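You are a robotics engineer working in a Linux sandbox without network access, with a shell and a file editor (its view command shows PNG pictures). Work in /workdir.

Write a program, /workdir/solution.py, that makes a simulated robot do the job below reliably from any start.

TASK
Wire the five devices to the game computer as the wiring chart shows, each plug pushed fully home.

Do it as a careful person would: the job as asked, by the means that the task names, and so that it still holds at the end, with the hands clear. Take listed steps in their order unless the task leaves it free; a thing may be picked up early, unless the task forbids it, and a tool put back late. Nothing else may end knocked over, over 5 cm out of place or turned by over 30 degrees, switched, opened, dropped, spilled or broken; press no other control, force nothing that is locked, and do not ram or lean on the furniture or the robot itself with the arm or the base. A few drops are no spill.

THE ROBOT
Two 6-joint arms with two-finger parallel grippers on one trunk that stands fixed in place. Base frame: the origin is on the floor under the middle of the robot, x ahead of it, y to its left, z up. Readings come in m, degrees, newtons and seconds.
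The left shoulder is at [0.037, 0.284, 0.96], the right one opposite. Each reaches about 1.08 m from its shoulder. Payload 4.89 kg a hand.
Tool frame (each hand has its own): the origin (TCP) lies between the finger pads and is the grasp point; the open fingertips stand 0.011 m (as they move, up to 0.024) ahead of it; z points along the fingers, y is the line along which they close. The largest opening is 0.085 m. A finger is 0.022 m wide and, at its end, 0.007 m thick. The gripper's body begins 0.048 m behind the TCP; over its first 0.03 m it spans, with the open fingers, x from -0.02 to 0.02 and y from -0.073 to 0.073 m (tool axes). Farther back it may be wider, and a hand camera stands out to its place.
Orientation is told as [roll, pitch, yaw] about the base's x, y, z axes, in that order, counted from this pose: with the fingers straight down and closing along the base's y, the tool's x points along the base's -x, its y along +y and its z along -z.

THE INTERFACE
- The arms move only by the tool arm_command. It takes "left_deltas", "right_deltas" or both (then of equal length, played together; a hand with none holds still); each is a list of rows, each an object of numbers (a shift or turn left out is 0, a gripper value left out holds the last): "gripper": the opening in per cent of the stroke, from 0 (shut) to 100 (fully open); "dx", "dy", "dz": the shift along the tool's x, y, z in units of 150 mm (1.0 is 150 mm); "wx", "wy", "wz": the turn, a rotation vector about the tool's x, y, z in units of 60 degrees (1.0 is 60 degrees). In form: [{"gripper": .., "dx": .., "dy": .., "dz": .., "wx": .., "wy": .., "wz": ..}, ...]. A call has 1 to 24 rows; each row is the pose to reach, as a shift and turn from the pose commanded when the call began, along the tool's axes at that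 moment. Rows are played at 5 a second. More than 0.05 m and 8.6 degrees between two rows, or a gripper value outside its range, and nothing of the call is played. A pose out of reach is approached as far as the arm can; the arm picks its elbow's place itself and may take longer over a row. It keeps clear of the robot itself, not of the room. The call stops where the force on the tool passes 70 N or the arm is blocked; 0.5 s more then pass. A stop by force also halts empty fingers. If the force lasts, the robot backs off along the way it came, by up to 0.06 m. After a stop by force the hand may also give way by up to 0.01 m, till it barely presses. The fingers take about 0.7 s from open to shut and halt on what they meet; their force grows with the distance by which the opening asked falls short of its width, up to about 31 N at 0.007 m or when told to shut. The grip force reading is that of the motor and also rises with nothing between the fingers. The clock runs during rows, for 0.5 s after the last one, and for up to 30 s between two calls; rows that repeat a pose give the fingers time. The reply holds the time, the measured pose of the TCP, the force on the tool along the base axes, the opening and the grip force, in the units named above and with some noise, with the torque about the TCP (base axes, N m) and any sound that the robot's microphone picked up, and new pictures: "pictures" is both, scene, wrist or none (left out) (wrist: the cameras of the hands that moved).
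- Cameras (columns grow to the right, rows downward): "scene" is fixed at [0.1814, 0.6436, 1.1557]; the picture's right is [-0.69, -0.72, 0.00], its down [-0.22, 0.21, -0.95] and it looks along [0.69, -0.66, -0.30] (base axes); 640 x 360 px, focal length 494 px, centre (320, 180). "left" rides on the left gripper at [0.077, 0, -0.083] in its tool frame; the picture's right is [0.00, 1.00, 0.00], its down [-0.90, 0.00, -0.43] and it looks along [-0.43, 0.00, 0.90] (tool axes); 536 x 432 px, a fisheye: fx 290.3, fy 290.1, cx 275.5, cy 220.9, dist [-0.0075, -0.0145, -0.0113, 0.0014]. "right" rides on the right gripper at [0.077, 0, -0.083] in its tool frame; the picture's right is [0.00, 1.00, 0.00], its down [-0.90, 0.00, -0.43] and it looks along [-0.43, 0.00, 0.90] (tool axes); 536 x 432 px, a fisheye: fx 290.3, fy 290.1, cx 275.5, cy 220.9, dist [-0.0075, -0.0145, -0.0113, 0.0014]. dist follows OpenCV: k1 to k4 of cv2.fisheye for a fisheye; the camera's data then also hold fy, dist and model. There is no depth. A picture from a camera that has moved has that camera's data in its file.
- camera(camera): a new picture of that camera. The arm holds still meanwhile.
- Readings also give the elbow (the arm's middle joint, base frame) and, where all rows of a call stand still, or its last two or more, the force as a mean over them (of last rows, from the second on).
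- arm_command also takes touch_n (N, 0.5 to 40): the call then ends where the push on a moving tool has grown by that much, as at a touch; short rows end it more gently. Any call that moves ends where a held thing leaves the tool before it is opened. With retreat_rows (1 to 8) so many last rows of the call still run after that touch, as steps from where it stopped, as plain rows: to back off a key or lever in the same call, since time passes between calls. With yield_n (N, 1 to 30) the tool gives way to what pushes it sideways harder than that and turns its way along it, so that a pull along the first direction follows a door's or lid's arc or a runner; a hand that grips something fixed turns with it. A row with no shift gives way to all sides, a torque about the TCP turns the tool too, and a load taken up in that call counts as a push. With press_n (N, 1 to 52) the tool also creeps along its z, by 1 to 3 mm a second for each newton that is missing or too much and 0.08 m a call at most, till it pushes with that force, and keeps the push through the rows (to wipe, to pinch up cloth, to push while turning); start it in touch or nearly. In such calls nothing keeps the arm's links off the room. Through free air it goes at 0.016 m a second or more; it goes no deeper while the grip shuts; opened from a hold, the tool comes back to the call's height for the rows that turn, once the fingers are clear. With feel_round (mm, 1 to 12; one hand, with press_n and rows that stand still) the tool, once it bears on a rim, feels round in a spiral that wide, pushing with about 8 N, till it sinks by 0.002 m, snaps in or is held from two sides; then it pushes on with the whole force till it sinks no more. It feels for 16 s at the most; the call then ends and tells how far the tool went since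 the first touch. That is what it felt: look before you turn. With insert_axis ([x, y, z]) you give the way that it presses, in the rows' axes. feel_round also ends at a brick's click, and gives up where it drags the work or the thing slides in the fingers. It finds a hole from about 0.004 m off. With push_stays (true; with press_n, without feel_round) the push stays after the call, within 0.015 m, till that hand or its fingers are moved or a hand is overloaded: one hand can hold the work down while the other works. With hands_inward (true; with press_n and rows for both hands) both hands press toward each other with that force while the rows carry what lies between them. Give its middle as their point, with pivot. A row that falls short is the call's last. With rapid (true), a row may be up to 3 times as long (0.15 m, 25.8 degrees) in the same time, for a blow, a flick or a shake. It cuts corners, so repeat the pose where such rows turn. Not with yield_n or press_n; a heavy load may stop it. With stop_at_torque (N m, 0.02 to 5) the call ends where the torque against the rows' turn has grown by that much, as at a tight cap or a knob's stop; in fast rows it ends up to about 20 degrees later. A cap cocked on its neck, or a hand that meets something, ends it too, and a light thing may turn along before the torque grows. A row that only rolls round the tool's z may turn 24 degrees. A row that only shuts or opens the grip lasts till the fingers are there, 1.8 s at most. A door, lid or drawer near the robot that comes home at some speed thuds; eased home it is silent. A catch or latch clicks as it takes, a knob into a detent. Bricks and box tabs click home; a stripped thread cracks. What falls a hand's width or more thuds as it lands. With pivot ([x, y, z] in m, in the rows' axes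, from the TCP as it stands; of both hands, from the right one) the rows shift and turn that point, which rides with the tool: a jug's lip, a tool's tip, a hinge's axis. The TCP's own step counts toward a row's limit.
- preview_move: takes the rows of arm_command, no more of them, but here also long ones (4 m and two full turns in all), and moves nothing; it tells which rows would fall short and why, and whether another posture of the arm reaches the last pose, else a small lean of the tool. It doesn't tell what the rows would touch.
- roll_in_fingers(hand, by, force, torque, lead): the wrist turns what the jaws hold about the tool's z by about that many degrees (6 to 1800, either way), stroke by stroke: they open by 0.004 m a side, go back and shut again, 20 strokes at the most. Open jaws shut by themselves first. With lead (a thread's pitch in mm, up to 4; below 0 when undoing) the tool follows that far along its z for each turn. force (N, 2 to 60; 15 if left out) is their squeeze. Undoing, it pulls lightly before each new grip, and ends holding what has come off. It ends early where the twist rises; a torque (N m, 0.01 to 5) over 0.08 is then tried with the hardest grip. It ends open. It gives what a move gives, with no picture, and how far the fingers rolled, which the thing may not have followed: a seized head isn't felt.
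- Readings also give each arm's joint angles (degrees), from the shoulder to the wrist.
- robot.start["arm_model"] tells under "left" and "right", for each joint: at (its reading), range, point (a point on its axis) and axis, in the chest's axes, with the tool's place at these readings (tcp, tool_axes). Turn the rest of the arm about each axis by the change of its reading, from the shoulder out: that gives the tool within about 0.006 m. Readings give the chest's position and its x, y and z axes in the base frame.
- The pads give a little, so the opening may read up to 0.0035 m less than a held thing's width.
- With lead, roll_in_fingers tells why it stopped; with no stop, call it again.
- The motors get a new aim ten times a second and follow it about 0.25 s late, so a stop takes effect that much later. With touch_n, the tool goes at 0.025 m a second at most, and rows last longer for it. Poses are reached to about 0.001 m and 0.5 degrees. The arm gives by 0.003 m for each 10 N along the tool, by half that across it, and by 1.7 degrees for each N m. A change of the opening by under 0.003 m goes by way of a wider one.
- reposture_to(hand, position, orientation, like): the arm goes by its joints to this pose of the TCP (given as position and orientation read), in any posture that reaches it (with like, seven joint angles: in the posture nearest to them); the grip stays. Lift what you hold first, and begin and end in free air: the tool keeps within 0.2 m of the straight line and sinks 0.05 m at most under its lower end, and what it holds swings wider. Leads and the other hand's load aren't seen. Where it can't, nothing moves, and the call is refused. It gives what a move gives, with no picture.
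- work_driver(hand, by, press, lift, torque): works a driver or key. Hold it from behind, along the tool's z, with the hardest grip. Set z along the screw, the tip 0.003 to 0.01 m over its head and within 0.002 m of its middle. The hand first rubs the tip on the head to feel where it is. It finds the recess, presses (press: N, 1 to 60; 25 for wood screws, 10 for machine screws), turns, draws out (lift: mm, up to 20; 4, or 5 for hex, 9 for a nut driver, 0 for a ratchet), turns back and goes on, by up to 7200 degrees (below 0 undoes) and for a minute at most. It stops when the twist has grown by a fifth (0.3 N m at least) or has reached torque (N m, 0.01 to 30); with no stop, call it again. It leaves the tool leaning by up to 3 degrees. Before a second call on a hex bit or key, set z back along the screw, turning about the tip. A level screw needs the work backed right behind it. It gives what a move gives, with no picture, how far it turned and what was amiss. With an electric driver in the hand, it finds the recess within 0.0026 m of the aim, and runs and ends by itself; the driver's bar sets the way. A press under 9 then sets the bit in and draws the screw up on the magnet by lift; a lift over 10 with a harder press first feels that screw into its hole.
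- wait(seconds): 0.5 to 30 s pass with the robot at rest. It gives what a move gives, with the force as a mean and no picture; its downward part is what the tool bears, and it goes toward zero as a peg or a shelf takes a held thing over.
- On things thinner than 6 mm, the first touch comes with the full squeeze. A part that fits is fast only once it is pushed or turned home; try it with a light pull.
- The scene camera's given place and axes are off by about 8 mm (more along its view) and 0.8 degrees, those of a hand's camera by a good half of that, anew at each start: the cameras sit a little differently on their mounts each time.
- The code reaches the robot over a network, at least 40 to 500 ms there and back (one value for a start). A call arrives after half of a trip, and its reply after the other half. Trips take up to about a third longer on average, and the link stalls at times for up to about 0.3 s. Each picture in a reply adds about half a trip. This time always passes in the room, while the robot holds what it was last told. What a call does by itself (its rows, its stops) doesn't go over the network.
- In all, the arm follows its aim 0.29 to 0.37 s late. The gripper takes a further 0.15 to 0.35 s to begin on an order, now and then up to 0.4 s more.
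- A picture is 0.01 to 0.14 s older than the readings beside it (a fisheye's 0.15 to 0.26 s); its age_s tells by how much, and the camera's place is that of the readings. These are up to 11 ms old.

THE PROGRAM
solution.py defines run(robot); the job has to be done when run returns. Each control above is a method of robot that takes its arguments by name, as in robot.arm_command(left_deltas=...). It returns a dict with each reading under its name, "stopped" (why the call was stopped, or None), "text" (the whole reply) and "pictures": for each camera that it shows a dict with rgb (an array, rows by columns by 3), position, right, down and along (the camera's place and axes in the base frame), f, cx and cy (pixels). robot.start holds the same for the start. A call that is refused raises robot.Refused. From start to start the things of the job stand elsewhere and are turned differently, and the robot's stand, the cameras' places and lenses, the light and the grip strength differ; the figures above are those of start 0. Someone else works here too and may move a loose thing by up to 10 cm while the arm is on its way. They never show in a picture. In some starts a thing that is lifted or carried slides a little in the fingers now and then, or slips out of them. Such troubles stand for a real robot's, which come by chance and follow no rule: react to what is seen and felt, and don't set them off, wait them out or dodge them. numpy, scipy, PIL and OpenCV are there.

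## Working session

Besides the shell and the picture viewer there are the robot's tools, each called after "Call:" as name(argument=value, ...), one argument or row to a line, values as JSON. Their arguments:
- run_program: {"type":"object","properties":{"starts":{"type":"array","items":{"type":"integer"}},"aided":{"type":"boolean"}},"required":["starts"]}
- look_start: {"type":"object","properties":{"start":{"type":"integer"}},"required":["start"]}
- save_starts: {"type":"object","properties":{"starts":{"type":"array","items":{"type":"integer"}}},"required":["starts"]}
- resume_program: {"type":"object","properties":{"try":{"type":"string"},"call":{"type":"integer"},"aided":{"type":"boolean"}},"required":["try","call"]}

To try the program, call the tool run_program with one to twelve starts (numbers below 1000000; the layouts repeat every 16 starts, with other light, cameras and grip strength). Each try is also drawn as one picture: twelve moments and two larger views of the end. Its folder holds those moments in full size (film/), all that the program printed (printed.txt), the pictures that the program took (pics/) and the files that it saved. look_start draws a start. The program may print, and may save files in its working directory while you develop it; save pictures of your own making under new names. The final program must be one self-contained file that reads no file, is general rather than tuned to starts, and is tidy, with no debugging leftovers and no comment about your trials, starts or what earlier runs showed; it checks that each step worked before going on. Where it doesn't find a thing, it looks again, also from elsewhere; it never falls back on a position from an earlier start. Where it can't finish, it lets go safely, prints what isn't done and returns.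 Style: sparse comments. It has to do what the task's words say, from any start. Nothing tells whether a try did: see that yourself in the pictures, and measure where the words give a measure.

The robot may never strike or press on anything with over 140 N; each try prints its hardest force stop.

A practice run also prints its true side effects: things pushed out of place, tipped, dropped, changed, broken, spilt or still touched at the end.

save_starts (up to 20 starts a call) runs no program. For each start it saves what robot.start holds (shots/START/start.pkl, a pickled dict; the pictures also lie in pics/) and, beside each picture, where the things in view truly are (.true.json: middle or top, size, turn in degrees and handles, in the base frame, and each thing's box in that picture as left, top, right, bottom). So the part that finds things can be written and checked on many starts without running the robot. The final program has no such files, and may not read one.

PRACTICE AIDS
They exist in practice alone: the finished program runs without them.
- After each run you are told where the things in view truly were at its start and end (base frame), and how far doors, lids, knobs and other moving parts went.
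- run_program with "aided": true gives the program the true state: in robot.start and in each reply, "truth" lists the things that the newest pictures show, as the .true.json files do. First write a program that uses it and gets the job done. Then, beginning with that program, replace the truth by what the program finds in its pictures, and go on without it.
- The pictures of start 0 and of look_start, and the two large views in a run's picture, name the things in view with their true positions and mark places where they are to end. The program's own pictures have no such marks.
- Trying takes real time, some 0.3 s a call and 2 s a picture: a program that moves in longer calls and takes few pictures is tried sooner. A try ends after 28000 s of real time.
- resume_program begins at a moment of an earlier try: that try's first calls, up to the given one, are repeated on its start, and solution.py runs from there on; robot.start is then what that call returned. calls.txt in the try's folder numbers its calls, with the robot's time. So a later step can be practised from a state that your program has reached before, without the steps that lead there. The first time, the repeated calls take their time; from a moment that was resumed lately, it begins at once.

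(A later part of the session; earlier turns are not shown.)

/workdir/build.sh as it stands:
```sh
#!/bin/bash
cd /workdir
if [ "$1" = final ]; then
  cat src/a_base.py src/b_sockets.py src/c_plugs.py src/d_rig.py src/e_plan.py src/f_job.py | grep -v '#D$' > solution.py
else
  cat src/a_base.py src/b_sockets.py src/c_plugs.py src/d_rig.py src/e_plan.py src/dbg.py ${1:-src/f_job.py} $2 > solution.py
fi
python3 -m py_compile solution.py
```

Call:
run_program(
  starts=[32,36,39],
)

```text
start 32: the program ran to its end; ended at 423 s after 185 calls; force stops 0; side effects: none; picture: runs/012_start32/film.png
truly, at the start (base frame, m): green lead middle [0.854, 0.208, 0.743]; green plug middle [0.852, 0.021, 0.746], turned 176.0 degrees; green plug middle [0.877, 0.396, 0.746], turned -4.0 degrees; red lead middle [0.794, 0.183, 0.743]; red plug middle [0.784, -0.002, 0.745], turned 177.0 degrees; red plug middle [0.803, 0.369, 0.745], turned -3.0 degrees; yellow lead middle [0.712, 0.095, 0.743]; yellow plug middle [0.725, -0.09, 0.746], turned -176.0 degrees; yellow plug middle [0.699, 0.28, 0.746], turned 4.0 degrees; purple lead middle [0.838, -0.31, 0.743]; purple plug middle [0.812, -0.126, 0.746], turned 8.0 degrees; purple plug middle [0.864, -0.494, 0.746], turned -172.0 degrees; blue lead middle [0.777, -0.316, 0.743]; blue plug middle [0.768, -0.128, 0.747], turned 3.0 degrees; blue plug middle [0.785, -0.503, 0.747], turned -177.0 degrees
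truly, at the end (base frame, m): green lead middle [0.854, 0.208, 0.743]; green plug middle [0.857, 0.019, 0.746], turned -178.0 degrees; green plug middle [0.877, 0.396, 0.746], turned -4.0 degrees; red lead middle [0.8, 0.23, 0.743]; red plug middle [0.835, 0.049, 0.745], turned -167.0 degrees; red plug middle [0.809, 0.41, 0.745], turned -19.0 degrees; yellow lead middle [0.712, 0.095, 0.743]; yellow plug middle [0.725, -0.09, 0.746], turned -176.0 degrees; yellow plug middle [0.699, 0.28, 0.746], turned 4.0 degrees; purple lead middle [0.816, -0.377, 0.745]; purple plug middle [0.822, -0.199, 0.746], turned -10.0 degrees; purple plug middle [0.88, -0.539, 0.746], turned -143.0 degrees; blue lead middle [0.801, -0.303, 0.743]; blue plug middle [0.85, -0.122, 0.747], turned -25.0 degrees; blue plug middle [0.786, -0.492, 0.747], turned 179.0 degrees; wiring chart middle [1.143, -0.004, 0.926], turned -80.0 degrees
red lead: TEST drop
red lead: TEST drop
blue lead: TEST drop
purple lead: TEST drop
blue lead: TEST drop
blue lead: TEST drop
red lead: a finger came down on something
red lead: TEST drop
blue lead: TEST drop
red lead: there is no room for the hand
red lead: TEST drop
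red lead: TEST drop
red lead: TEST drop
Not done: the blue plug is not home in the computer.
Not done: the blue plug is not home in the device.
Not done: the green plug is not home in the computer.
Not done: the green plug is not home in the device.
Not done: the purple plug is not home in the computer.
Not done: the purple plug is not home in the device.
Not done: the red plug is not home in the computer.
Not done: the red plug is not home in the device.
Not done: the yellow plug is not home in the computer.
Not done: the yellow plug is not home in the device.

start 36: the program ran to its end; ended at 474 s after 200 calls; force stops 0; side effects: none; picture: runs/012_start36/film.png
truly, at the start (base frame, m): green lead middle [0.781, 0.206, 0.743]; green plug middle [0.782, 0.018, 0.746], turned -179.0 degrees; green plug middle [0.779, 0.394, 0.746], turned 1.0 degrees; red lead middle [0.748, 0.18, 0.743]; red plug middle [0.748, -0.005, 0.745], turned -180.0 degrees; red plug middle [0.747, 0.366, 0.745], turned 0.0 degrees; yellow lead middle [0.671, 0.171, 0.743]; yellow plug middle [0.682, -0.014, 0.746], turned -177.0 degrees; yellow plug middle [0.661, 0.357, 0.746], turned 3.0 degrees; purple lead middle [0.739, -0.332, 0.743]; purple plug middle [0.676, -0.158, 0.746], turned 19.0 degrees; purple plug middle [0.802, -0.506, 0.746], turned -160.0 degrees; blue lead middle [0.752, -0.24, 0.744]; blue plug middle [0.784, -0.056, 0.747], turned -11.0 degrees; blue plug middle [0.713, -0.422, 0.747], turned 166.0 degrees
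truly, at the end (base frame, m): green lead middle [0.789, 0.292, 0.743]; green plug middle [0.726, 0.126, 0.746], turned 139.0 degrees; green plug middle [0.777, 0.473, 0.746], turned 11.0 degrees; red lead middle [0.755, 0.28, 0.744]; red plug middle [0.804, 0.101, 0.746], turned -158.0 degrees; red plug middle [0.74, 0.465, 0.745], turned -4.0 degrees; yellow lead middle [0.671, 0.171, 0.743]; yellow plug middle [0.682, -0.014, 0.746], turned -177.0 degrees; yellow plug middle [0.661, 0.357, 0.746], turned 3.0 degrees; purple lead middle [0.759, -0.325, 0.743]; purple plug middle [0.738, -0.139, 0.746], turned 6.0 degrees; purple plug middle [0.802, -0.506, 0.746], turned -160.0 degrees; blue lead middle [0.741, -0.236, 0.749]; blue plug middle [0.776, -0.054, 0.748], turned -24.0 degrees; blue plug middle [0.715, -0.421, 0.747], turned 161.0 degrees; wiring chart middle [1.079, -0.066, 0.926], turned -97.0 degrees
purple lead: TEST drop
red lead: TEST drop
purple lead: TEST drop
red lead: TEST drop
blue lead: TEST drop
purple lead: TEST drop
red lead: TEST drop
red lead: TEST drop
red lead: TEST drop
blue lead: TEST drop
purple lead: TEST drop
Not done: the blue plug is not home in the computer.
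Not done: the blue plug is not home in the device.
Not done: the green plug is not home in the computer.
Not done: the green plug is not home in the device.
Not done: the purple plug is not home in the computer.
Not done: the purple plug is not home in the device.
Not done: the red plug is not home in the computer.
Not done: the red plug is not home in the device.
Not done: the yellow plug is not home in the computer.
Not done: the yellow plug is not home in the device.

start 39: the program ran to its end; ended at 500 s after 198 calls; force stops 0; side effects: none; picture: runs/012_start39/film.png
truly, at the start (base frame, m): green lead middle [0.86, 0.192, 0.743]; green plug middle [0.847, 0.004, 0.746], turned 171.0 degrees; green plug middle [0.908, 0.375, 0.746], turned -9.0 degrees; red lead middle [0.693, 0.078, 0.743]; red plug middle [0.69, -0.108, 0.745], turned 179.0 degrees; red plug middle [0.696, 0.263, 0.745], turned -1.0 degrees; yellow lead middle [0.769, 0.175, 0.743]; yellow plug middle [0.758, -0.01, 0.746], turned 177.0 degrees; yellow plug middle [0.781, 0.361, 0.746], turned -3.0 degrees; purple lead middle [0.77, -0.272, 0.744]; purple plug middle [0.821, -0.094, 0.746], turned -16.0 degrees; purple plug middle [0.715, -0.449, 0.746], turned 163.0 degrees; blue lead middle [0.79, -0.315, 0.743]; blue plug middle [0.768, -0.129, 0.747], turned 6.0 degrees; blue plug middle [0.813, -0.501, 0.747], turned -173.0 degrees
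truly, at the end (base frame, m): green lead middle [0.86, 0.192, 0.743]; green plug middle [0.847, 0.004, 0.746], turned 171.0 degrees; green plug middle [0.908, 0.375, 0.746], turned -9.0 degrees; red lead middle [0.746, 0.086, 0.745]; red plug middle [0.833, -0.076, 0.745], turned -147.0 degrees; red plug middle [0.697, 0.263, 0.745], turned 5.0 degrees; yellow lead middle [0.768, 0.174, 0.743]; yellow plug middle [0.749, -0.013, 0.747], turned 175.0 degrees; yellow plug middle [0.781, 0.361, 0.747], turned -3.0 degrees; purple lead middle [0.768, -0.388, 0.744]; purple plug middle [0.855, -0.223, 0.746], turned -30.0 degrees; purple plug middle [0.678, -0.551, 0.746], turned 149.0 degrees; blue lead middle [0.778, -0.309, 0.743]; blue plug middle [0.795, -0.129, 0.747], turned -20.0 degrees; blue plug middle [0.812, -0.489, 0.747], turned -166.0 degrees; wiring chart middle [1.153, -0.053, 0.926], turned -106.0 degrees
blue lead: TEST drop
red lead: TEST drop
blue lead: TEST drop
red lead: TEST drop
blue lead: TEST drop
blue lead: TEST drop
blue lead: TEST drop
red lead: TEST drop
red lead: TEST drop
purple lead: TEST drop
Not done: the blue plug is not home in the computer.
Not done: the blue plug is not home in the device.
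Not done: the green plug is not home in the computer.
Not done: the green plug is not home in the device.
Not done: the purple plug is not home in the computer.
Not done: the purple plug is not home in the device.
Not done: the red plug is not home in the computer.
Not done: the red plug is not home in the device.
Not done: the yellow plug is not home in the computer.
Not done: the yellow plug is not home in the device.
```

```bash
cd /workdir; for s in 32 36 39; do echo == $s; grep -E "^(loose|STEP|hover|TIP|MISHAP|put down|TEST)" runs/012_start$s/out.txt | grep -v "^loose" | cut -c1-170; grep -c side runs/012_start$s/out.txt; done
```

```text
== 32
STEP red ('red', 'computer') left 
hover [105.6, 68.1, 6.5] -92.6 pitch -0.5 0.96  grasp 0.0 [105.2, 77.8, 26.2] [0.0, -13.0, -92.6] 30.4 True
TEST drop red 0.06352879705687059
MISHAP TEST drop
STEP red ('red', 'computer') left 
hover [77.0, 67.0, 6.7] -86.9 pitch 0.7 1.00  grasp 0.0 [77.5, 76.7, 26.2] [0.0, -13.0, -86.9] 29.8 True
TEST drop red 0.03716551686466356
MISHAP TEST drop
STEP blue ('blue', 'computer') right 
hover [122.1, -59.7, 7.3] 92.6 pitch -0.7 1.00  grasp 0.0 [121.7, -69.4, 26.2] [-0.0, -13.0, 92.6] 29.1 True
TEST drop blue 0.07932199206651168
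MISHAP TEST drop
STEP purple ('purple', 'computer') right 
hover [75.9, -55.8, 6.6] 97.5 pitch -1.1 1.00  grasp 0.0 [74.6, -65.4, 26.2] [0.0, -13.0, 97.5] 34.4 True
TEST drop purple 0.03425935322027166
MISHAP TEST drop
STEP blue ('blue', 'computer') right 
hover [128.8, -55.6, 6.9] 101.3 pitch -0.2 1.00  grasp 0.0 [126.9, -65.1, 26.2] [-0.0, -13.0, 101.3] 29.1 True
TEST drop blue 0.08461487454756637
MISHAP TEST drop
STEP blue ('blue', 'computer') right 
hover [101.1, -53.7, 7.0] 89.0 pitch -0.2 1.00  grasp 0.0 [101.3, -63.4, 26.2] [-0.0, -13.0, 89.0] 28.8 True
TEST drop blue 0.05979278324776323
MISHAP TEST drop
STEP purple None right cord
hover [43.8, -52.0, 6.2] 88.7 pitch -0.2 0.94  grasp 2.3 [56.9, -141.6, 26.3] [0.0, -15.0, -75.5] 20.0 False
hover [43.6, -52.9, 7.1] 88.0 pitch 0.6 0.96  grasp 2.4 [55.8, -144.4, 26.7] [0.0, -28.0, -63.3] 20.0 False
put down 0.9 [126.0, -224.3, 27.4] [0.0, -28.0, -63.4]
STEP red ('red', 'computer') left 
hover [57.1, 68.5, 5.5] -83.8 pitch -0.4 0.97  grasp 6.4 [60.0, 77.2, 26.7] [0.0, -25.0, -71.8] 28.8 True
MISHAP a finger came down on something
STEP red ('red', 'computer') left 
hover [57.2, 69.1, 6.7] -83.5 pitch -1.2 0.96  grasp 6.1 [60.2, 77.8, 26.7] [-0.0, -25.0, -71.5] 29.0 True
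put down 0.2 [79.8, 68.1, 31.0] [0.2, -25.0, -71.5]
STEP red ('red', 'computer') left 
hover [77.5, 60.6, 6.5] -78.0 pitch 0.2 0.97  grasp 0.0 [79.5, 70.1, 26.2] [-0.0, -13.0, -78.0] 30.4 True
TEST drop red 0.0404681959141397
MISHAP TEST drop
STEP blue ('blue', 'computer') right 
hover [71.9, -52.9, 7.4] 78.9 pitch -0.9 1.00  grasp 0.0 [73.8, -62.4, 26.2] [0.0, -13.0, 78.9] 28.9 True
TEST drop blue 0.03551964367141936
MISHAP TEST drop
STEP red None left cord
MISHAP there is no room for the hand
STEP red None left cord
hover [48.6, 65.1, 5.5] -81.7 pitch -0.1 0.96  grasp 2.2 [72.1, 183.3, 24.8] [0.0, -3.0, -46.5] 20.0 False
put down 0.7 [141.7, 243.3, 25.6] [0.0, -3.1, -46.6]
STEP red ('red', 'computer') left 
hover [89.7, 134.7, 6.9] -61.2 pitch -1.3 0.96  grasp 0.0 [94.4, 143.2, 26.2] [-0.0, -13.0, -61.2] 29.8 True
TEST drop red 0.052573585091433936
MISHAP TEST drop
STEP red ('red', 'computer') left 
hover [86.7, 121.5, 6.3] -73.6 pitch 0.1 0.96  grasp 0.0 [89.5, 130.8, 26.2] [0.0, -13.0, -73.6] 29.9 True
TEST drop red 0.048602974692567504
MISHAP TEST drop
STEP red ('red', 'computer') left 
hover [69.3, 121.6, 6.5] -73.5 pitch 0.5 1.00  grasp 0.3 [72.1, 130.9, 26.2] [0.0, -13.0, -73.5] 29.9 True
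TEST drop red 0.03140426594769529
MISHAP TEST drop
0
== 36
STEP purple ('purple', 'computer') right 
hover [164.2, -87.8, 7.3] 109.9 pitch -0.5 1.00  grasp 0.0 [160.9, -96.9, 26.2] [-0.0, -13.0, 109.9] 34.0 True
TEST drop purple 0.11894217538951597
MISHAP TEST drop
STEP blue ('blue', 'computer') right 
hover [55.8, 13.4, 6.8] 79.4 pitch -0.0 1.00  grasp 0.8 [58.1, 1.2, 26.6] [0.0, -19.0, 79.4] 28.9 True
put down 0.2 [78.0, -8.9, 27.9] [0.0, -19.0, 79.3]
STEP red ('red', 'computer') left 
hover [91.5, 64.9, 6.6] -90.2 pitch -1.4 0.97  grasp 0.0 [91.4, 74.6, 26.2] [0.0, -13.0, -90.2] 29.8 True
TEST drop red 0.05007915755923191
MISHAP TEST drop
STEP purple ('purple', 'computer') right 
hover [143.0, -78.7, 7.0] 99.0 pitch -0.5 1.00  grasp 0.0 [141.5, -88.3, 26.2] [-0.0, -13.0, 99.0] 34.5 True
TEST drop purple 0.09832989132734606
MISHAP TEST drop
STEP red ('red', 'computer') left 
hover [93.0, 64.9, 6.2] -96.9 pitch -0.8 0.97  grasp 0.0 [91.8, 74.5, 26.2] [0.0, -13.0, -96.9] 30.2 True
TEST drop red 0.050154267090584695
MISHAP TEST drop
STEP blue ('blue', 'computer') right 
hover [77.3, 10.8, 8.1] 91.8 pitch -1.2 1.00  grasp 0.0 [77.0, 1.2, 26.2] [0.0, -13.0, 91.8] 28.9 True
TEST drop blue 0.03616159432802065
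MISHAP TEST drop
STEP purple ('purple', 'computer') right 
hover [113.0, -72.5, 7.2] 86.3 pitch -1.2 1.00  grasp 0.0 [113.6, -82.2, 26.2] [0.0, -13.0, 86.3] 33.9 True
TEST drop purple 0.07246026293405551
MISHAP TEST drop
STEP blue ('blue', 'computer') right 
hover [53.5, 14.9, 7.5] 86.0 pitch -0.5 1.00  grasp 1.8 [57.7, 0.3, 26.7] [-0.0, -25.0, 74.0] 34.8 True
put down 0.1 [67.9, -10.1, 29.0] [0.0, -25.0, 74.0]
STEP red ('red', 'computer') left 
hover [66.0, 62.4, 6.0] -85.2 pitch -1.0 0.97  grasp 3.9 [66.8, 71.6, 26.7] [0.0, -25.0, -85.2] 24.0 True
TEST drop red 0.02756222228711473
MISHAP TEST drop
STEP red None left cord
hover [41.1, 57.2, 5.5] -89.6 pitch -0.1 0.97  grasp 1.9 [71.3, 180.6, 24.8] [0.0, -3.0, -50.6] 20.0 False
hover [41.1, 57.2, 5.5] -89.6 pitch -0.1 0.97  grasp 5.7 [76.1, 193.9, 24.8] [0.0, -3.0, -49.8] 20.0 False
put down 2.0 [126.3, 303.8, 25.5] [0.0, -3.0, -49.8]
STEP red ('red', 'computer') left 
hover [106.3, 168.9, 6.5] -88.3 pitch -0.7 0.86  grasp 1.2 [106.6, 178.1, 26.7] [-0.0, -25.0, -88.3] 30.0 True
TEST drop red 0.06324188678156008
MISHAP TEST drop
STEP red ('red', 'computer') left 
hover [68.5, 166.8, 6.8] -76.4 pitch -1.3 0.97  grasp 0.5 [70.8, 176.2, 26.2] [0.0, -13.0, -76.4] 29.8 True
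TEST drop red 0.028841010218233758
MISHAP TEST drop
STEP blue ('blue', 'computer') right 
hover [62.1, 7.9, 7.5] 73.5 pitch -0.7 1.00  grasp 0.3 [64.8, -1.4, 26.2] [0.0, -13.0, 73.5] 29.1 True
TEST drop blue 0.027996061654289008
MISHAP TEST drop
STEP purple ('purple', 'computer') right 
hover [99.8, -70.4, 7.0] 86.8 pitch -0.6 1.00  grasp 2.0 [100.5, -84.1, 26.2] [0.0, -13.0, 86.8] 27.9 True
TEST drop purple 0.05948775397649602
MISHAP TEST drop
STEP blue ('blue', 'computer') right 
hover [46.2, 10.9, 7.5] 83.5 pitch -0.2 1.00  grasp 2.4 [53.9, -2.1, 26.7] [0.0, -25.0, 59.5] 42.1 True
put down 0.1 [64.3, -2.3, 27.4] [-0.1, -25.0, 59.6]
STEP blue ('blue', 'computer') right 
hover [54.4, 15.8, 7.2] 64.4 pitch -0.8 1.00  grasp 0.5 [58.5, 7.0, 26.2] [0.0, -13.0, 64.4] 29.1 True
put down 0.1 [68.6, 7.1, 28.2] [0.0, -13.0, 64.4]
0
== 39
STEP blue ('blue', 'computer') right 
hover [122.0, -60.4, 7.4] 95.8 pitch -1.0 1.00  grasp 0.0 [121.1, -70.0, 26.2] [0.0, -13.0, 95.8] 29.0 True
TEST drop blue 0.07862437898308103
MISHAP TEST drop
STEP red ('red', 'computer') right 
hover [198.7, -37.9, 6.2] -91.3 pitch -1.1 0.96  grasp 0.0 [198.5, -28.2, 26.2] [0.0, -13.0, -91.3] 29.8 True
put down 0.5 [148.8, -18.4, 26.9] [-0.0, -12.9, -91.4]
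STEP red ('red', 'computer') right 
hover [146.2, -29.4, 6.3] -85.6 pitch -1.1 0.96  grasp 0.0 [147.0, -19.7, 26.2] [0.0, -13.0, -85.6] 29.9 True
TEST drop red 0.1053617074506468
MISHAP TEST drop
STEP blue ('blue', 'computer') right 
hover [103.0, -55.1, 7.4] 88.2 pitch -0.6 1.00  grasp 4.8 [103.3, -64.8, 26.2] [-0.0, -13.0, 88.2] 22.9 True
TEST drop blue 0.061601725329392176
MISHAP TEST drop
STEP red ('red', 'computer') right 
hover [119.9, -28.2, 6.0] -75.2 pitch -0.4 0.77  grasp 1.6 [122.4, -18.9, 26.2] [0.0, -13.0, -75.2] 30.2 True
TEST drop red 0.08220316281562874
MISHAP TEST drop
STEP blue ('blue', 'computer') right 
hover [77.5, -51.2, 7.2] 77.5 pitch 0.2 0.57  grasp 2.9 [80.4, -64.6, 26.2] [-0.0, -13.0, 77.5] 29.0 True
TEST drop blue 0.04163644335932709
MISHAP TEST drop
STEP blue None right cord
hover [58.9, -54.1, 6.9] 75.1 pitch -0.3 0.91  grasp 2.3 [70.3, -97.6, 26.3] [-0.0, -15.0, 28.0] 20.0 False
put down 0.7 [149.8, -107.5, 27.0] [-0.0, -15.0, 28.0]
STEP blue ('blue', 'computer') right 
hover [130.5, -59.4, 7.1] 66.9 pitch -0.3 1.00  grasp 0.0 [134.3, -68.3, 26.2] [0.0, -13.0, 66.9] 28.8 True
TEST drop blue 0.09345173508521765
MISHAP TEST drop
STEP blue ('blue', 'computer') right 
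hover [108.2, -48.1, 7.4] 75.2 pitch -0.1 0.62  grasp 2.9 [111.6, -61.3, 26.2] [0.0, -13.0, 75.2] 29.2 True
TEST drop blue 0.07134671766763365
MISHAP TEST drop
STEP red ('red', 'computer') right 
hover [93.2, -19.3, 5.9] -71.4 pitch -1.4 0.93  grasp 5.5 [102.5, -9.2, 26.2] [0.0, -13.0, -47.4] 46.6 True
TEST drop red 0.06637955573465208
MISHAP TEST drop
STEP red ('red', 'computer') right 
hover [90.3, -20.6, 5.4] -70.5 pitch -0.5 0.67  grasp 4.6 [95.3, -12.4, 26.2] [-0.0, -13.0, -58.5] 35.6 True
TEST drop red 0.05722915662111599
MISHAP TEST drop
STEP purple None right cord
hover [45.3, -15.5, 6.0] 63.7 pitch 0.0 0.00  grasp 2.4 [85.5, -124.2, 24.8] [0.0, -3.0, -70.9] 20.0 False
put down 1.4 [85.5, -254.2, 25.6] [0.1, -3.0, -70.9]
STEP red ('red', 'computer') right 
hover [57.6, -8.3, 6.2] -56.5 pitch -0.6 1.00  grasp 1.0 [63.0, -0.2, 26.2] [0.0, -13.0, -56.5] 30.4 True
put down 0.0 [62.9, -0.1, 26.9] [0.0, -12.9, -56.6]
STEP red ('red', 'computer') right 
hover [56.4, -8.1, 5.8] -56.9 pitch -0.4 0.96  grasp 2.5 [61.6, -0.0, 26.2] [-0.0, -13.0, -56.9] 29.8 True
put down 0.0 [61.7, -0.4, 26.9] [-0.0, -13.0, -57.0]
STEP red ('red', 'computer') right 
hover [56.7, -6.9, 6.2] -57.1 pitch -0.7 0.95  grasp 2.6 [61.9, 1.2, 26.2] [0.0, -13.0, -57.1] 30.3 True
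put down 0.0 [62.8, 1.0, 26.9] [0.0, -13.0, -57.1]
STEP purple ('purple', 'computer') right 
hover [69.0, -147.5, 6.2] 84.5 pitch -0.3 1.00  grasp 1.0 [71.9, -156.7, 26.2] [-0.0, -13.0, 72.5] 39.9 True
TEST drop purple 0.030699080618469446
MISHAP TEST drop
0
```

```bash
cd /workdir; ./build.sh && echo built; tail -5 solution.py
```

```text
built
    job.wire()
    for colour, end in sorted(job.undone()):
        print(f"Not done: the {colour} plug is not home in the {end}.")
    if not job.undone():
        print("All ten plugs are home.")
```

Call:
run_program(
  starts=[33,42,43,44,47,48,52,55],
)

```text
start 33: the program ran to its end; ended at 387 s after 138 calls; force stops 0; side effects: none; picture: runs/013_start33/film.png
truly, at the start (base frame, m): green lead middle [0.824, 0.337, 0.743]; green plug middle [0.86, 0.152, 0.746], turned -169.0 degrees; green plug middle [0.788, 0.521, 0.746], turned 11.0 degrees; red lead middle [0.698, 0.203, 0.743]; red plug middle [0.7, 0.018, 0.745], turned -179.0 degrees; red plug middle [0.696, 0.389, 0.745], turned 1.0 degrees; yellow lead middle [0.734, 0.365, 0.743]; yellow plug middle [0.74, 0.18, 0.746], turned -178.0 degrees; yellow plug middle [0.729, 0.551, 0.746], turned 2.0 degrees; purple lead middle [0.825, -0.164, 0.743]; purple plug middle [0.823, 0.021, 0.746], turned 1.0 degrees; purple plug middle [0.827, -0.35, 0.746], turned -179.0 degrees; blue lead middle [0.744, -0.137, 0.743]; blue plug middle [0.78, 0.048, 0.747], turned -11.0 degrees; blue plug middle [0.709, -0.321, 0.747], turned 169.0 degrees
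truly, at the end (base frame, m): green lead middle [0.8, 0.302, 0.759]; green plug middle [0.878, 0.172, 0.776], turned -90.0 degrees; green plug middle [0.878, 0.425, 0.776], turned -90.0 degrees; red lead middle [0.796, 0.241, 0.766]; red plug middle [0.875, 0.126, 0.776], turned -90.0 degrees; red plug middle [0.875, 0.352, 0.777], turned -90.0 degrees; yellow lead middle [0.785, 0.172, 0.758]; yellow plug middle [0.876, 0.08, 0.776], turned -90.0 degrees; yellow plug middle [0.876, 0.267, 0.776], turned -88.0 degrees; purple lead middle [0.782, -0.046, 0.761]; purple plug middle [0.875, 0.034, 0.777], turned -91.0 degrees; purple plug middle [0.875, -0.117, 0.777], turned -90.0 degrees; blue lead middle [0.794, -0.129, 0.768]; blue plug middle [0.877, -0.012, 0.776], turned -90.0 degrees; blue plug middle [0.877, -0.25, 0.777], turned -90.0 degrees; wiring chart middle [1.125, 0.072, 0.926], turned -81.0 degrees
All ten plugs are home.

start 42: the program ran to its end; ended at 379 s after 138 calls; force stops 0; side effects: none; picture: runs/013_start42/film.png
truly, at the start (base frame, m): green lead middle [0.857, 0.258, 0.743]; green plug middle [0.851, 0.07, 0.746], turned 174.0 degrees; green plug middle [0.892, 0.444, 0.746], turned -6.0 degrees; red lead middle [0.805, 0.226, 0.743]; red plug middle [0.802, 0.041, 0.745], turned 179.0 degrees; red plug middle [0.807, 0.412, 0.745], turned -1.0 degrees; yellow lead middle [0.767, 0.26, 0.743]; yellow plug middle [0.771, 0.075, 0.746], turned -179.0 degrees; yellow plug middle [0.764, 0.446, 0.746], turned 1.0 degrees; purple lead middle [0.83, -0.225, 0.743]; purple plug middle [0.835, -0.039, 0.746], turned -1.0 degrees; purple plug middle [0.825, -0.41, 0.746], turned 179.0 degrees; blue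 lead middle [0.753, -0.249, 0.743]; blue plug middle [0.732, -0.063, 0.747], turned 6.0 degrees; blue plug middle [0.773, -0.436, 0.747], turned -174.0 degrees
truly, at the end (base frame, m): green lead middle [0.798, 0.198, 0.76]; green plug middle [0.878, 0.072, 0.776], turned -90.0 degrees; green plug middle [0.878, 0.325, 0.776], turned -90.0 degrees; red lead middle [0.795, 0.147, 0.758]; red plug middle [0.875, 0.026, 0.776], turned -91.0 degrees; red plug middle [0.875, 0.252, 0.776], turned -90.0 degrees; yellow lead middle [0.786, 0.072, 0.76]; yellow plug middle [0.876, -0.02, 0.776], turned -90.0 degrees; yellow plug middle [0.875, 0.167, 0.777], turned -89.0 degrees; purple lead middle [0.781, -0.148, 0.76]; purple plug middle [0.875, -0.066, 0.777], turned -89.0 degrees; purple plug middle [0.875, -0.217, 0.777], turned -90.0 degrees; blue lead middle [0.794, -0.228, 0.765]; blue plug middle [0.877, -0.112, 0.776], turned -90.0 degrees; blue plug middle [0.877, -0.35, 0.777], turned -90.0 degrees; wiring chart middle [1.172, -0.066, 0.926], turned -72.0 degrees
All ten plugs are home.

start 43: the program ran to its end; ended at 466 s after 169 calls; force stops 0; side effects: none; picture: runs/013_start43/film.png
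truly, at the start (base frame, m): green lead middle [0.802, 0.356, 0.743]; green plug middle [0.799, 0.168, 0.746], turned 177.0 degrees; green plug middle [0.816, 0.544, 0.746], turned -3.0 degrees; red lead middle [0.746, 0.341, 0.743]; red plug middle [0.756, 0.156, 0.745], turned -177.0 degrees; red plug middle [0.736, 0.527, 0.745], turned 3.0 degrees; yellow lead middle [0.72, 0.246, 0.743]; yellow plug middle [0.748, 0.063, 0.746], turned -175.0 degrees; yellow plug middle [0.713, 0.432, 0.746], turned 5.0 degrees; purple lead middle [0.659, -0.088, 0.743]; purple plug middle [0.639, 0.096, 0.746], turned 6.0 degrees; purple plug middle [0.68, -0.272, 0.746], turned -174.0 degrees; blue lead middle [0.773, -0.189, 0.743]; blue plug middle [0.742, -0.004, 0.747], turned 9.0 degrees; blue plug middle [0.803, -0.374, 0.747], turned -171.0 degrees
truly, at the end (base frame, m): green lead middle [0.755, 0.304, 0.763]; green plug middle [0.828, 0.172, 0.776], turned -90.0 degrees; green plug middle [0.828, 0.425, 0.776], turned -89.0 degrees; red lead middle [0.743, 0.238, 0.762]; red plug middle [0.825, 0.126, 0.776], turned -91.0 degrees; red plug middle [0.825, 0.352, 0.776], turned -90.0 degrees; yellow lead middle [0.734, 0.179, 0.757]; yellow plug middle [0.826, 0.08, 0.776], turned -90.0 degrees; yellow plug middle [0.826, 0.267, 0.776], turned -90.0 degrees; purple lead middle [0.731, -0.047, 0.761]; purple plug middle [0.825, 0.034, 0.777], turned -89.0 degrees; purple plug middle [0.825, -0.117, 0.777], turned -90.0 degrees; blue lead middle [0.745, -0.129, 0.761]; blue plug middle [0.827, -0.012, 0.777], turned -89.0 degrees; blue plug middle [0.827, -0.25, 0.777], turned -90.0 degrees; wiring chart middle [1.056, 0.077, 0.926], turned -89.0 degrees
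All ten plugs are home.

start 44: the program ran to its end; ended at 373 s after 139 calls; force stops 0; side effects: none; picture: runs/013_start44/film.png
truly, at the start (base frame, m): green lead middle [0.816, 0.205, 0.744]; green plug middle [0.817, 0.018, 0.746], turned 177.0 degrees; green plug middle [0.836, 0.393, 0.746], turned -3.0 degrees; red lead middle [0.749, 0.185, 0.743]; red plug middle [0.752, 0.0, 0.745], turned -179.0 degrees; red plug middle [0.747, 0.371, 0.745], turned 1.0 degrees; yellow lead middle [0.68, 0.113, 0.743]; yellow plug middle [0.654, -0.07, 0.746], turned 172.0 degrees; yellow plug middle [0.705, 0.297, 0.746], turned -8.0 degrees; purple lead middle [0.772, -0.33, 0.743]; purple plug middle [0.762, -0.145, 0.746], turned 3.0 degrees; purple plug middle [0.782, -0.515, 0.746], turned -177.0 degrees; blue lead middle [0.707, -0.347, 0.743]; blue plug middle [0.704, -0.159, 0.747], turned 1.0 degrees; blue plug middle [0.71, -0.534, 0.747], turned -179.0 degrees
truly, at the end (base frame, m): green lead middle [0.748, 0.147, 0.761]; green plug middle [0.828, 0.022, 0.776], turned -90.0 degrees; green plug middle [0.828, 0.275, 0.776], turned -89.0 degrees; red lead middle [0.744, 0.096, 0.759]; red plug middle [0.825, -0.024, 0.776], turned -91.0 degrees; red plug middle [0.825, 0.202, 0.777], turned -90.0 degrees; yellow lead middle [0.736, 0.022, 0.759]; yellow plug middle [0.826, -0.07, 0.776], turned -91.0 degrees; yellow plug middle [0.826, 0.117, 0.776], turned -90.0 degrees; purple lead middle [0.737, -0.203, 0.763]; purple plug middle [0.825, -0.116, 0.776], turned -90.0 degrees; purple plug middle [0.825, -0.267, 0.777], turned -90.0 degrees; blue lead middle [0.746, -0.274, 0.759]; blue plug middle [0.827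, -0.162, 0.776], turned -90.0 degrees; blue plug middle [0.827, -0.4, 0.777], turned -90.0 degrees; wiring chart middle [1.11, 0.006, 0.926], turned -80.0 degrees
All ten plugs are home.

start 47: the program ran to its end; ended at 429 s after 161 calls; force stops 0; side effects: none; picture: runs/013_start47/film.png
truly, at the start (base frame, m): green lead middle [0.862, 0.243, 0.743]; green plug middle [0.861, 0.056, 0.746], turned 175.0 degrees; green plug middle [0.894, 0.43, 0.746], turned -5.0 degrees; red lead middle [0.756, 0.161, 0.744]; red plug middle [0.701, -0.017, 0.745], turned 160.0 degrees; red plug middle [0.804, 0.34, 0.745], turned -14.0 degrees; yellow lead middle [0.721, 0.166, 0.743]; yellow plug middle [0.765, -0.009, 0.746], turned -168.0 degrees; yellow plug middle [0.688, 0.346, 0.746], turned 8.0 degrees; purple lead middle [0.83, -0.259, 0.744]; purple plug middle [0.826, -0.075, 0.746], turned 1.0 degrees; purple plug middle [0.829, -0.444, 0.746], turned 177.0 degrees; blue lead middle [0.848, -0.331, 0.744]; blue plug middle [0.858, -0.145, 0.748], turned -5.0 degrees; blue plug middle [0.835, -0.517, 0.747], turned 176.0 degrees
truly, at the end (base frame, m): green lead middle [0.798, 0.197, 0.759]; green plug middle [0.878, 0.072, 0.776], turned -90.0 degrees; green plug middle [0.878, 0.325, 0.776], turned -89.0 degrees; red lead middle [0.795, 0.146, 0.758]; red plug middle [0.875, 0.026, 0.776], turned -91.0 degrees; red plug middle [0.875, 0.252, 0.776], turned -90.0 degrees; yellow lead middle [0.786, 0.072, 0.76]; yellow plug middle [0.875, -0.02, 0.777], turned -90.0 degrees; yellow plug middle [0.876, 0.167, 0.777], turned -90.0 degrees; purple lead middle [0.795, -0.151, 0.755]; purple plug middle [0.875, -0.066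, 0.775], turned -91.0 degrees; purple plug middle [0.875, -0.217, 0.777], turned -89.0 degrees; blue lead middle [0.798, -0.227, 0.758]; blue plug middle [0.877, -0.111, 0.777], turned -92.0 degrees; blue plug middle [0.877, -0.35, 0.777], turned -90.0 degrees; wiring chart middle [1.121, 0.11, 0.926], turned -102.0 degrees
All ten plugs are home.

start 48: the program ran to its end; ended at 429 s after 161 calls; force stops 0; side effects: none; picture: runs/013_start48/film.png
truly, at the start (base frame, m): green lead middle [0.854, 0.208, 0.743]; green plug middle [0.852, 0.021, 0.746], turned 176.0 degrees; green plug middle [0.877, 0.396, 0.746], turned -4.0 degrees; red lead middle [0.794, 0.183, 0.743]; red plug middle [0.784, -0.002, 0.745], turned 177.0 degrees; red plug middle [0.803, 0.369, 0.745], turned -3.0 degrees; yellow lead middle [0.712, 0.095, 0.743]; yellow plug middle [0.725, -0.09, 0.746], turned -176.0 degrees; yellow plug middle [0.699, 0.28, 0.746], turned 4.0 degrees; purple lead middle [0.838, -0.31, 0.743]; purple plug middle [0.812, -0.126, 0.746], turned 8.0 degrees; purple plug middle [0.864, -0.494, 0.746], turned -172.0 degrees; blue lead middle [0.777, -0.316, 0.743]; blue plug middle [0.768, -0.128, 0.747], turned 3.0 degrees; blue plug middle [0.785, -0.503, 0.747], turned -177.0 degrees
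truly, at the end (base frame, m): green lead middle [0.799, 0.152, 0.761]; green plug middle [0.878, 0.022, 0.776], turned -90.0 degrees; green plug middle [0.878, 0.275, 0.776], turned -90.0 degrees; red lead middle [0.793, 0.087, 0.76]; red plug middle [0.875, -0.024, 0.776], turned -90.0 degrees; red plug middle [0.875, 0.202, 0.777], turned -90.0 degrees; yellow lead middle [0.786, 0.022, 0.759]; yellow plug middle [0.876, -0.07, 0.776], turned -90.0 degrees; yellow plug middle [0.876, 0.117, 0.776], turned -90.0 degrees; purple lead middle [0.782, -0.197, 0.759]; purple plug middle [0.875, -0.116, 0.776], turned -90.0 degrees; purple plug middle [0.875, -0.267, 0.777], turned -90.0 degrees; blue lead middle [0.794, -0.279, 0.767]; blue plug middle [0.877, -0.162, 0.776], turned -90.0 degrees; blue plug middle [0.877, -0.4, 0.777], turned -90.0 degrees; wiring chart middle [1.143, -0.004, 0.926], turned -80.0 degrees
All ten plugs are home.

start 52: the program ran to its end; ended at 430 s after 155 calls; force stops 0; side effects: none; picture: runs/013_start52/film.png
truly, at the start (base frame, m): green lead middle [0.781, 0.206, 0.743]; green plug middle [0.782, 0.018, 0.746], turned -179.0 degrees; green plug middle [0.779, 0.394, 0.746], turned 1.0 degrees; red lead middle [0.748, 0.18, 0.743]; red plug middle [0.748, -0.005, 0.745], turned -180.0 degrees; red plug middle [0.747, 0.366, 0.745], turned 0.0 degrees; yellow lead middle [0.671, 0.171, 0.743]; yellow plug middle [0.682, -0.014, 0.746], turned -177.0 degrees; yellow plug middle [0.661, 0.357, 0.746], turned 3.0 degrees; purple lead middle [0.739, -0.332, 0.743]; purple plug middle [0.676, -0.158, 0.746], turned 19.0 degrees; purple plug middle [0.802, -0.506, 0.746], turned -160.0 degrees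; blue lead middle [0.752, -0.24, 0.744]; blue plug middle [0.784, -0.056, 0.747], turned -11.0 degrees; blue plug middle [0.713, -0.422, 0.747], turned 166.0 degrees
truly, at the end (base frame, m): green lead middle [0.749, 0.152, 0.758]; green plug middle [0.827, 0.022, 0.776], turned -91.0 degrees; green plug middle [0.827, 0.275, 0.776], turned -90.0 degrees; red lead middle [0.743, 0.089, 0.761]; red plug middle [0.825, -0.024, 0.776], turned -91.0 degrees; red plug middle [0.825, 0.202, 0.777], turned -90.0 degrees; yellow lead middle [0.736, 0.023, 0.76]; yellow plug middle [0.826, -0.07, 0.776], turned -90.0 degrees; yellow plug middle [0.826, 0.117, 0.776], turned -90.0 degrees; purple lead middle [0.736, -0.211, 0.762]; purple plug middle [0.825, -0.117, 0.776], turned -88.0 degrees; purple plug middle [0.825, -0.267, 0.777], turned -89.0 degrees; blue lead middle [0.746, -0.269, 0.766]; blue plug middle [0.827, -0.162, 0.776], turned -90.0 degrees; blue plug middle [0.827, -0.4, 0.776], turned -90.0 degrees; wiring chart middle [1.079, -0.066, 0.926], turned -97.0 degrees
red lead: stopped in row 14 (left hand): the held thing left the tool; the commanded pose is now the measured one
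red lead: a finger came down on something
All ten plugs are home.

start 55: the program ran to its end; ended at 598 s after 219 calls; force stops 0; side effects: none; picture: runs/013_start55/film.png
truly, at the start (base frame, m): green lead middle [0.86, 0.192, 0.743]; green plug middle [0.847, 0.004, 0.746], turned 171.0 degrees; green plug middle [0.908, 0.375, 0.746], turned -9.0 degrees; red lead middle [0.693, 0.078, 0.743]; red plug middle [0.69, -0.108, 0.745], turned 179.0 degrees; red plug middle [0.696, 0.263, 0.745], turned -1.0 degrees; yellow lead middle [0.769, 0.175, 0.743]; yellow plug middle [0.758, -0.01, 0.746], turned 177.0 degrees; yellow plug middle [0.781, 0.361, 0.746], turned -3.0 degrees; purple lead middle [0.77, -0.272, 0.744]; purple plug middle [0.821, -0.094, 0.746], turned -16.0 degrees; purple plug middle [0.715, -0.449, 0.746], turned 163.0 degrees; blue lead middle [0.79, -0.315, 0.743]; blue plug middle [0.768, -0.129, 0.747], turned 6.0 degrees; blue plug middle [0.813, -0.501, 0.747], turned -173.0 degrees
truly, at the end (base frame, m): green lead middle [0.803, 0.138, 0.76]; green plug middle [0.878, 0.022, 0.776], turned -90.0 degrees; green plug middle [0.878, 0.275, 0.776], turned -91.0 degrees; red lead middle [0.791, 0.091, 0.758]; red plug middle [0.875, -0.024, 0.776], turned -92.0 degrees; red plug middle [0.875, 0.202, 0.776], turned -89.0 degrees; yellow lead middle [0.793, 0.043, 0.757]; yellow plug middle [0.876, -0.07, 0.776], turned -91.0 degrees; yellow plug middle [0.876, 0.117, 0.776], turned -91.0 degrees; purple lead middle [0.787, -0.209, 0.761]; purple plug middle [0.875, -0.116, 0.777], turned -89.0 degrees; purple plug middle [0.875, -0.267, 0.777], turned -90.0 degrees; blue lead middle [0.797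, -0.275, 0.757]; blue plug middle [0.877, -0.162, 0.776], turned -90.0 degrees; blue plug middle [0.877, -0.4, 0.776], turned -90.0 degrees; wiring chart middle [1.153, -0.053, 0.926], turned -106.0 degrees
green lead: the plug did not click in
All ten plugs are home.
```

```bash
cd /workdir; for s in 33 42 43 44 47 48 52 55; do echo == $s $(grep -c ^STEP runs/013_start$s/out.txt) steps, $(grep -c "^put down" runs/013_start$s/out.txt) puts; grep -E "^(MISHAP|PUSH|inspect|mounts)" runs/013_start$s/out.txt | cut -c1-200; grep "^clicked" runs/013_start$s/out.txt | tr '\n' ';' | sed 's/clicked //g'; echo; done
```

```text
== 33 11 steps, 1 puts
mounts [[2.9, -0.2, -9.3, -16.2, -4.5, 1.5], [-2.7, 1.4, -3.0, 2.6, -7.0, 2.1]] yc [889.7, 80.0, 775.6] yaw -0.1 62 rms 0.1559326107372676
inspect {'yc': -1.0, 'pc': 0.5, 'pd': -1.0, 'rc': 0.0, 'gc': -1.5, 'rd': 0.5, 'bd': -1.0, 'bc': -1.5, 'gd': -2.0, 'yd': -1.5}
True 12.9;True 17.1;True 8.9;True 12.9;True 9.1;True 8.3;True 14.2;True 10.0;True 16.3;True 12.7;
== 42 11 steps, 1 puts
mounts [[1.0, 1.4, 3.5, -8.4, 7.6, 7.8], [-3.7, -1.0, 3.8, -6.1, 1.4, 3.5]] yc [889.4, -20.0, 775.8] yaw -0.1 69 rms 0.14382717294863304
inspect {'bc': -1.5, 'rd': 0.0, 'bd': -2.0, 'pc': -1.0, 'gc': 0.5, 'yc': -1.0, 'pd': -0.5, 'gd': -1.0, 'rc': -0.5, 'yd': -1.0}
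True 14.4;True 12.3;True 8.6;True 12.8;True 22.0;True 9.8;True 11.7;True 14.1;True 8.5;True 15.8;
== 43 13 steps, 3 puts
mounts [[-3.6, 1.8, -2.9, -3.8, 0.0, -5.5], [-3.7, 0.6, -0.3, -0.9, 2.4, -5.9]] yc [840.0, 79.5, 775.5] yaw -0.1 67 rms 0.14486338031891813
inspect {'pc': -0.5, 'gd': -0.5, 'bd': -1.5, 'yd': -1.0, 'rd': 0.0, 'gc': -1.0, 'bc': -1.0, 'yc': 0.0, 'rc': 0.0, 'pd': 0.0}
True 13.3;True 9.9;True 10.5;True 12.4;True 17.2;True 8.5;True 14.5;True 16.9;True 12.0;True 9.9;
== 44 11 steps, 1 puts
mounts [[-1.2, 1.3, 3.4, 7.1, -3.6, -4.4], [-0.6, 1.9, 3.5, -10.3, 2.6, 1.8]] yc [839.5, -70.3, 776.2] yaw -0.1 62 rms 0.1539213961199842
inspect {'pc': -0.5, 'bc': -1.5, 'gd': -1.0, 'yd': -1.0, 'rc': -0.5, 'pd': -1.0, 'bd': -1.5, 'rd': -0.5, 'gc': -1.5, 'yc': 0.0}
True 8.8;True 8.9;True 14.2;True 11.9;True 18.7;True 10.0;True 14.9;True 13.7;True 10.8;True 16.2;
== 47 13 steps, 3 puts
mounts [[-2.4, 5.4, -5.6, -0.5, -2.1, 5.4], [3.0, 0.1, -2.3, -10.6, -3.9, 10.3]] yc [889.5, -20.2, 776.1] yaw -0.0 66 rms 0.14563116676619875
inspect {'pc': 0.5, 'rd': -0.5, 'yc': 0.0, 'gd': -2.0, 'bd': -2.0, 'rc': -1.5, 'gc': -1.0, 'pd': 0.0, 'bc': 0.0, 'yd': -1.0}
True 12.9;True 9.8;True 16.5;True 8.3;True 16.8;True 9.3;True 8.7;True 12.2;True 18.0;True 14.1;
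== 48 13 steps, 3 puts
mounts [[0.3, 1.9, -1.0, 1.5, 5.8, -7.0], [-1.6, 4.9, 0.2, -14.4, 4.7, -5.6]] yc [889.8, -70.3, 775.9] yaw -0.0 67 rms 0.2173511949255984
inspect {'rc': 0.0, 'yd': -1.0, 'rd': -0.5, 'pc': -1.0, 'bc': -2.0, 'gc': -0.5, 'gd': -0.5, 'pd': -1.0, 'bd': -2.0, 'yc': -1.0}
True 8.4;True 15.5;True 14.3;True 8.4;True 16.3;True 13.9;True 9.7;True 14.7;True 9.9;True 16.9;
== 52 13 steps, 1 puts
mounts [[3.4, -2.7, 5.6, -8.1, 7.7, 9.5], [0.4, -3.7, 2.7, -4.2, 11.2, 3.8]] yc [839.8, -69.7, 776.4] yaw 0.0 69 rms 0.15067864499762368
MISHAP stopped in row 14 (left hand): the held thing left the tool; the commanded pose is now the measured one
MISHAP a finger came down on something
inspect {'pc': -1.0, 'bc': -1.5, 'yc': -0.5, 'gd': 0.0, 'bd': -2.0, 'pd': -0.5, 'gc': -1.5, 'yd': -1.0, 'rd': 0.5, 'rc': -1.0}
True 10.2;True 14.0;True 16.5;True 9.0;True 11.5;True 9.5;True 14.2;True 12.3;True 15.0;True 8.8;
== 55 13 steps, 2 puts
mounts [[-4.4, -1.6, -0.2, -7.2, -1.7, 2.0], [8.3, -0.7, 7.9, -5.4, 6.4, -12.8]] yc [889.3, -69.9, 776.1] yaw -0.0 71 rms 0.23567051629713975
inspect {'bc': -1.5, 'yc': 5.0, 'gc': 5.0, 'pc': 0.0, 'rc': -0.5}
inspect {'bc': -1.5, 'yc': 2.0, 'gc': 3.5, 'pc': -0.5, 'rc': -0.5}
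PUSH HOME ('green', 'computer') 3.5
inspect {'pd': -1.0, 'rd': 0.5, 'bc': -1.0, 'yc': 0.5, 'gc': 0.0, 'yd': 0.0, 'bd': -2.0, 'pc': 0.0, 'gd': inf, 'rc': 0.0}
inspect {'pd': -1.0, 'rd': 0.0, 'bc': -1.5, 'yc': 0.5, 'gc': 0.0, 'yd': -0.5, 'bd': -2.0, 'pc': -0.5, 'gd': inf, 'rc': -1.0}
PUSH HOME ('green', 'computer') 0.0
MISHAP the plug did not click in
inspect {'pd': -1.0, 'rd': 0.5, 'bc': -1.0, 'yc': 2.0, 'gc': 0.0, 'yd': -1.0, 'bd': -2.0, 'pc': 0.0, 'gd': 1.5, 'rc': -0.5}
PUSH HOME ('green', 'device') 1.5
inspect {'pd': -1.0, 'rd': 0.5, 'bc': -1.5, 'yc': 2.0, 'gc': 0.0, 'yd': 0.5, 'bd': -2.0, 'pc': 0.0, 'gd': 0.0, 'rc': -0.5}
True 13.1;True 9.7;True 10.7;True 9.4;False 12.7;True 13.2;True 11.3;True 9.3;True 9.5;False 3.0;False 25.6;False 10.5;False 10.6;False 11.3;False 9.6;False 10.2;False 15.8;
```

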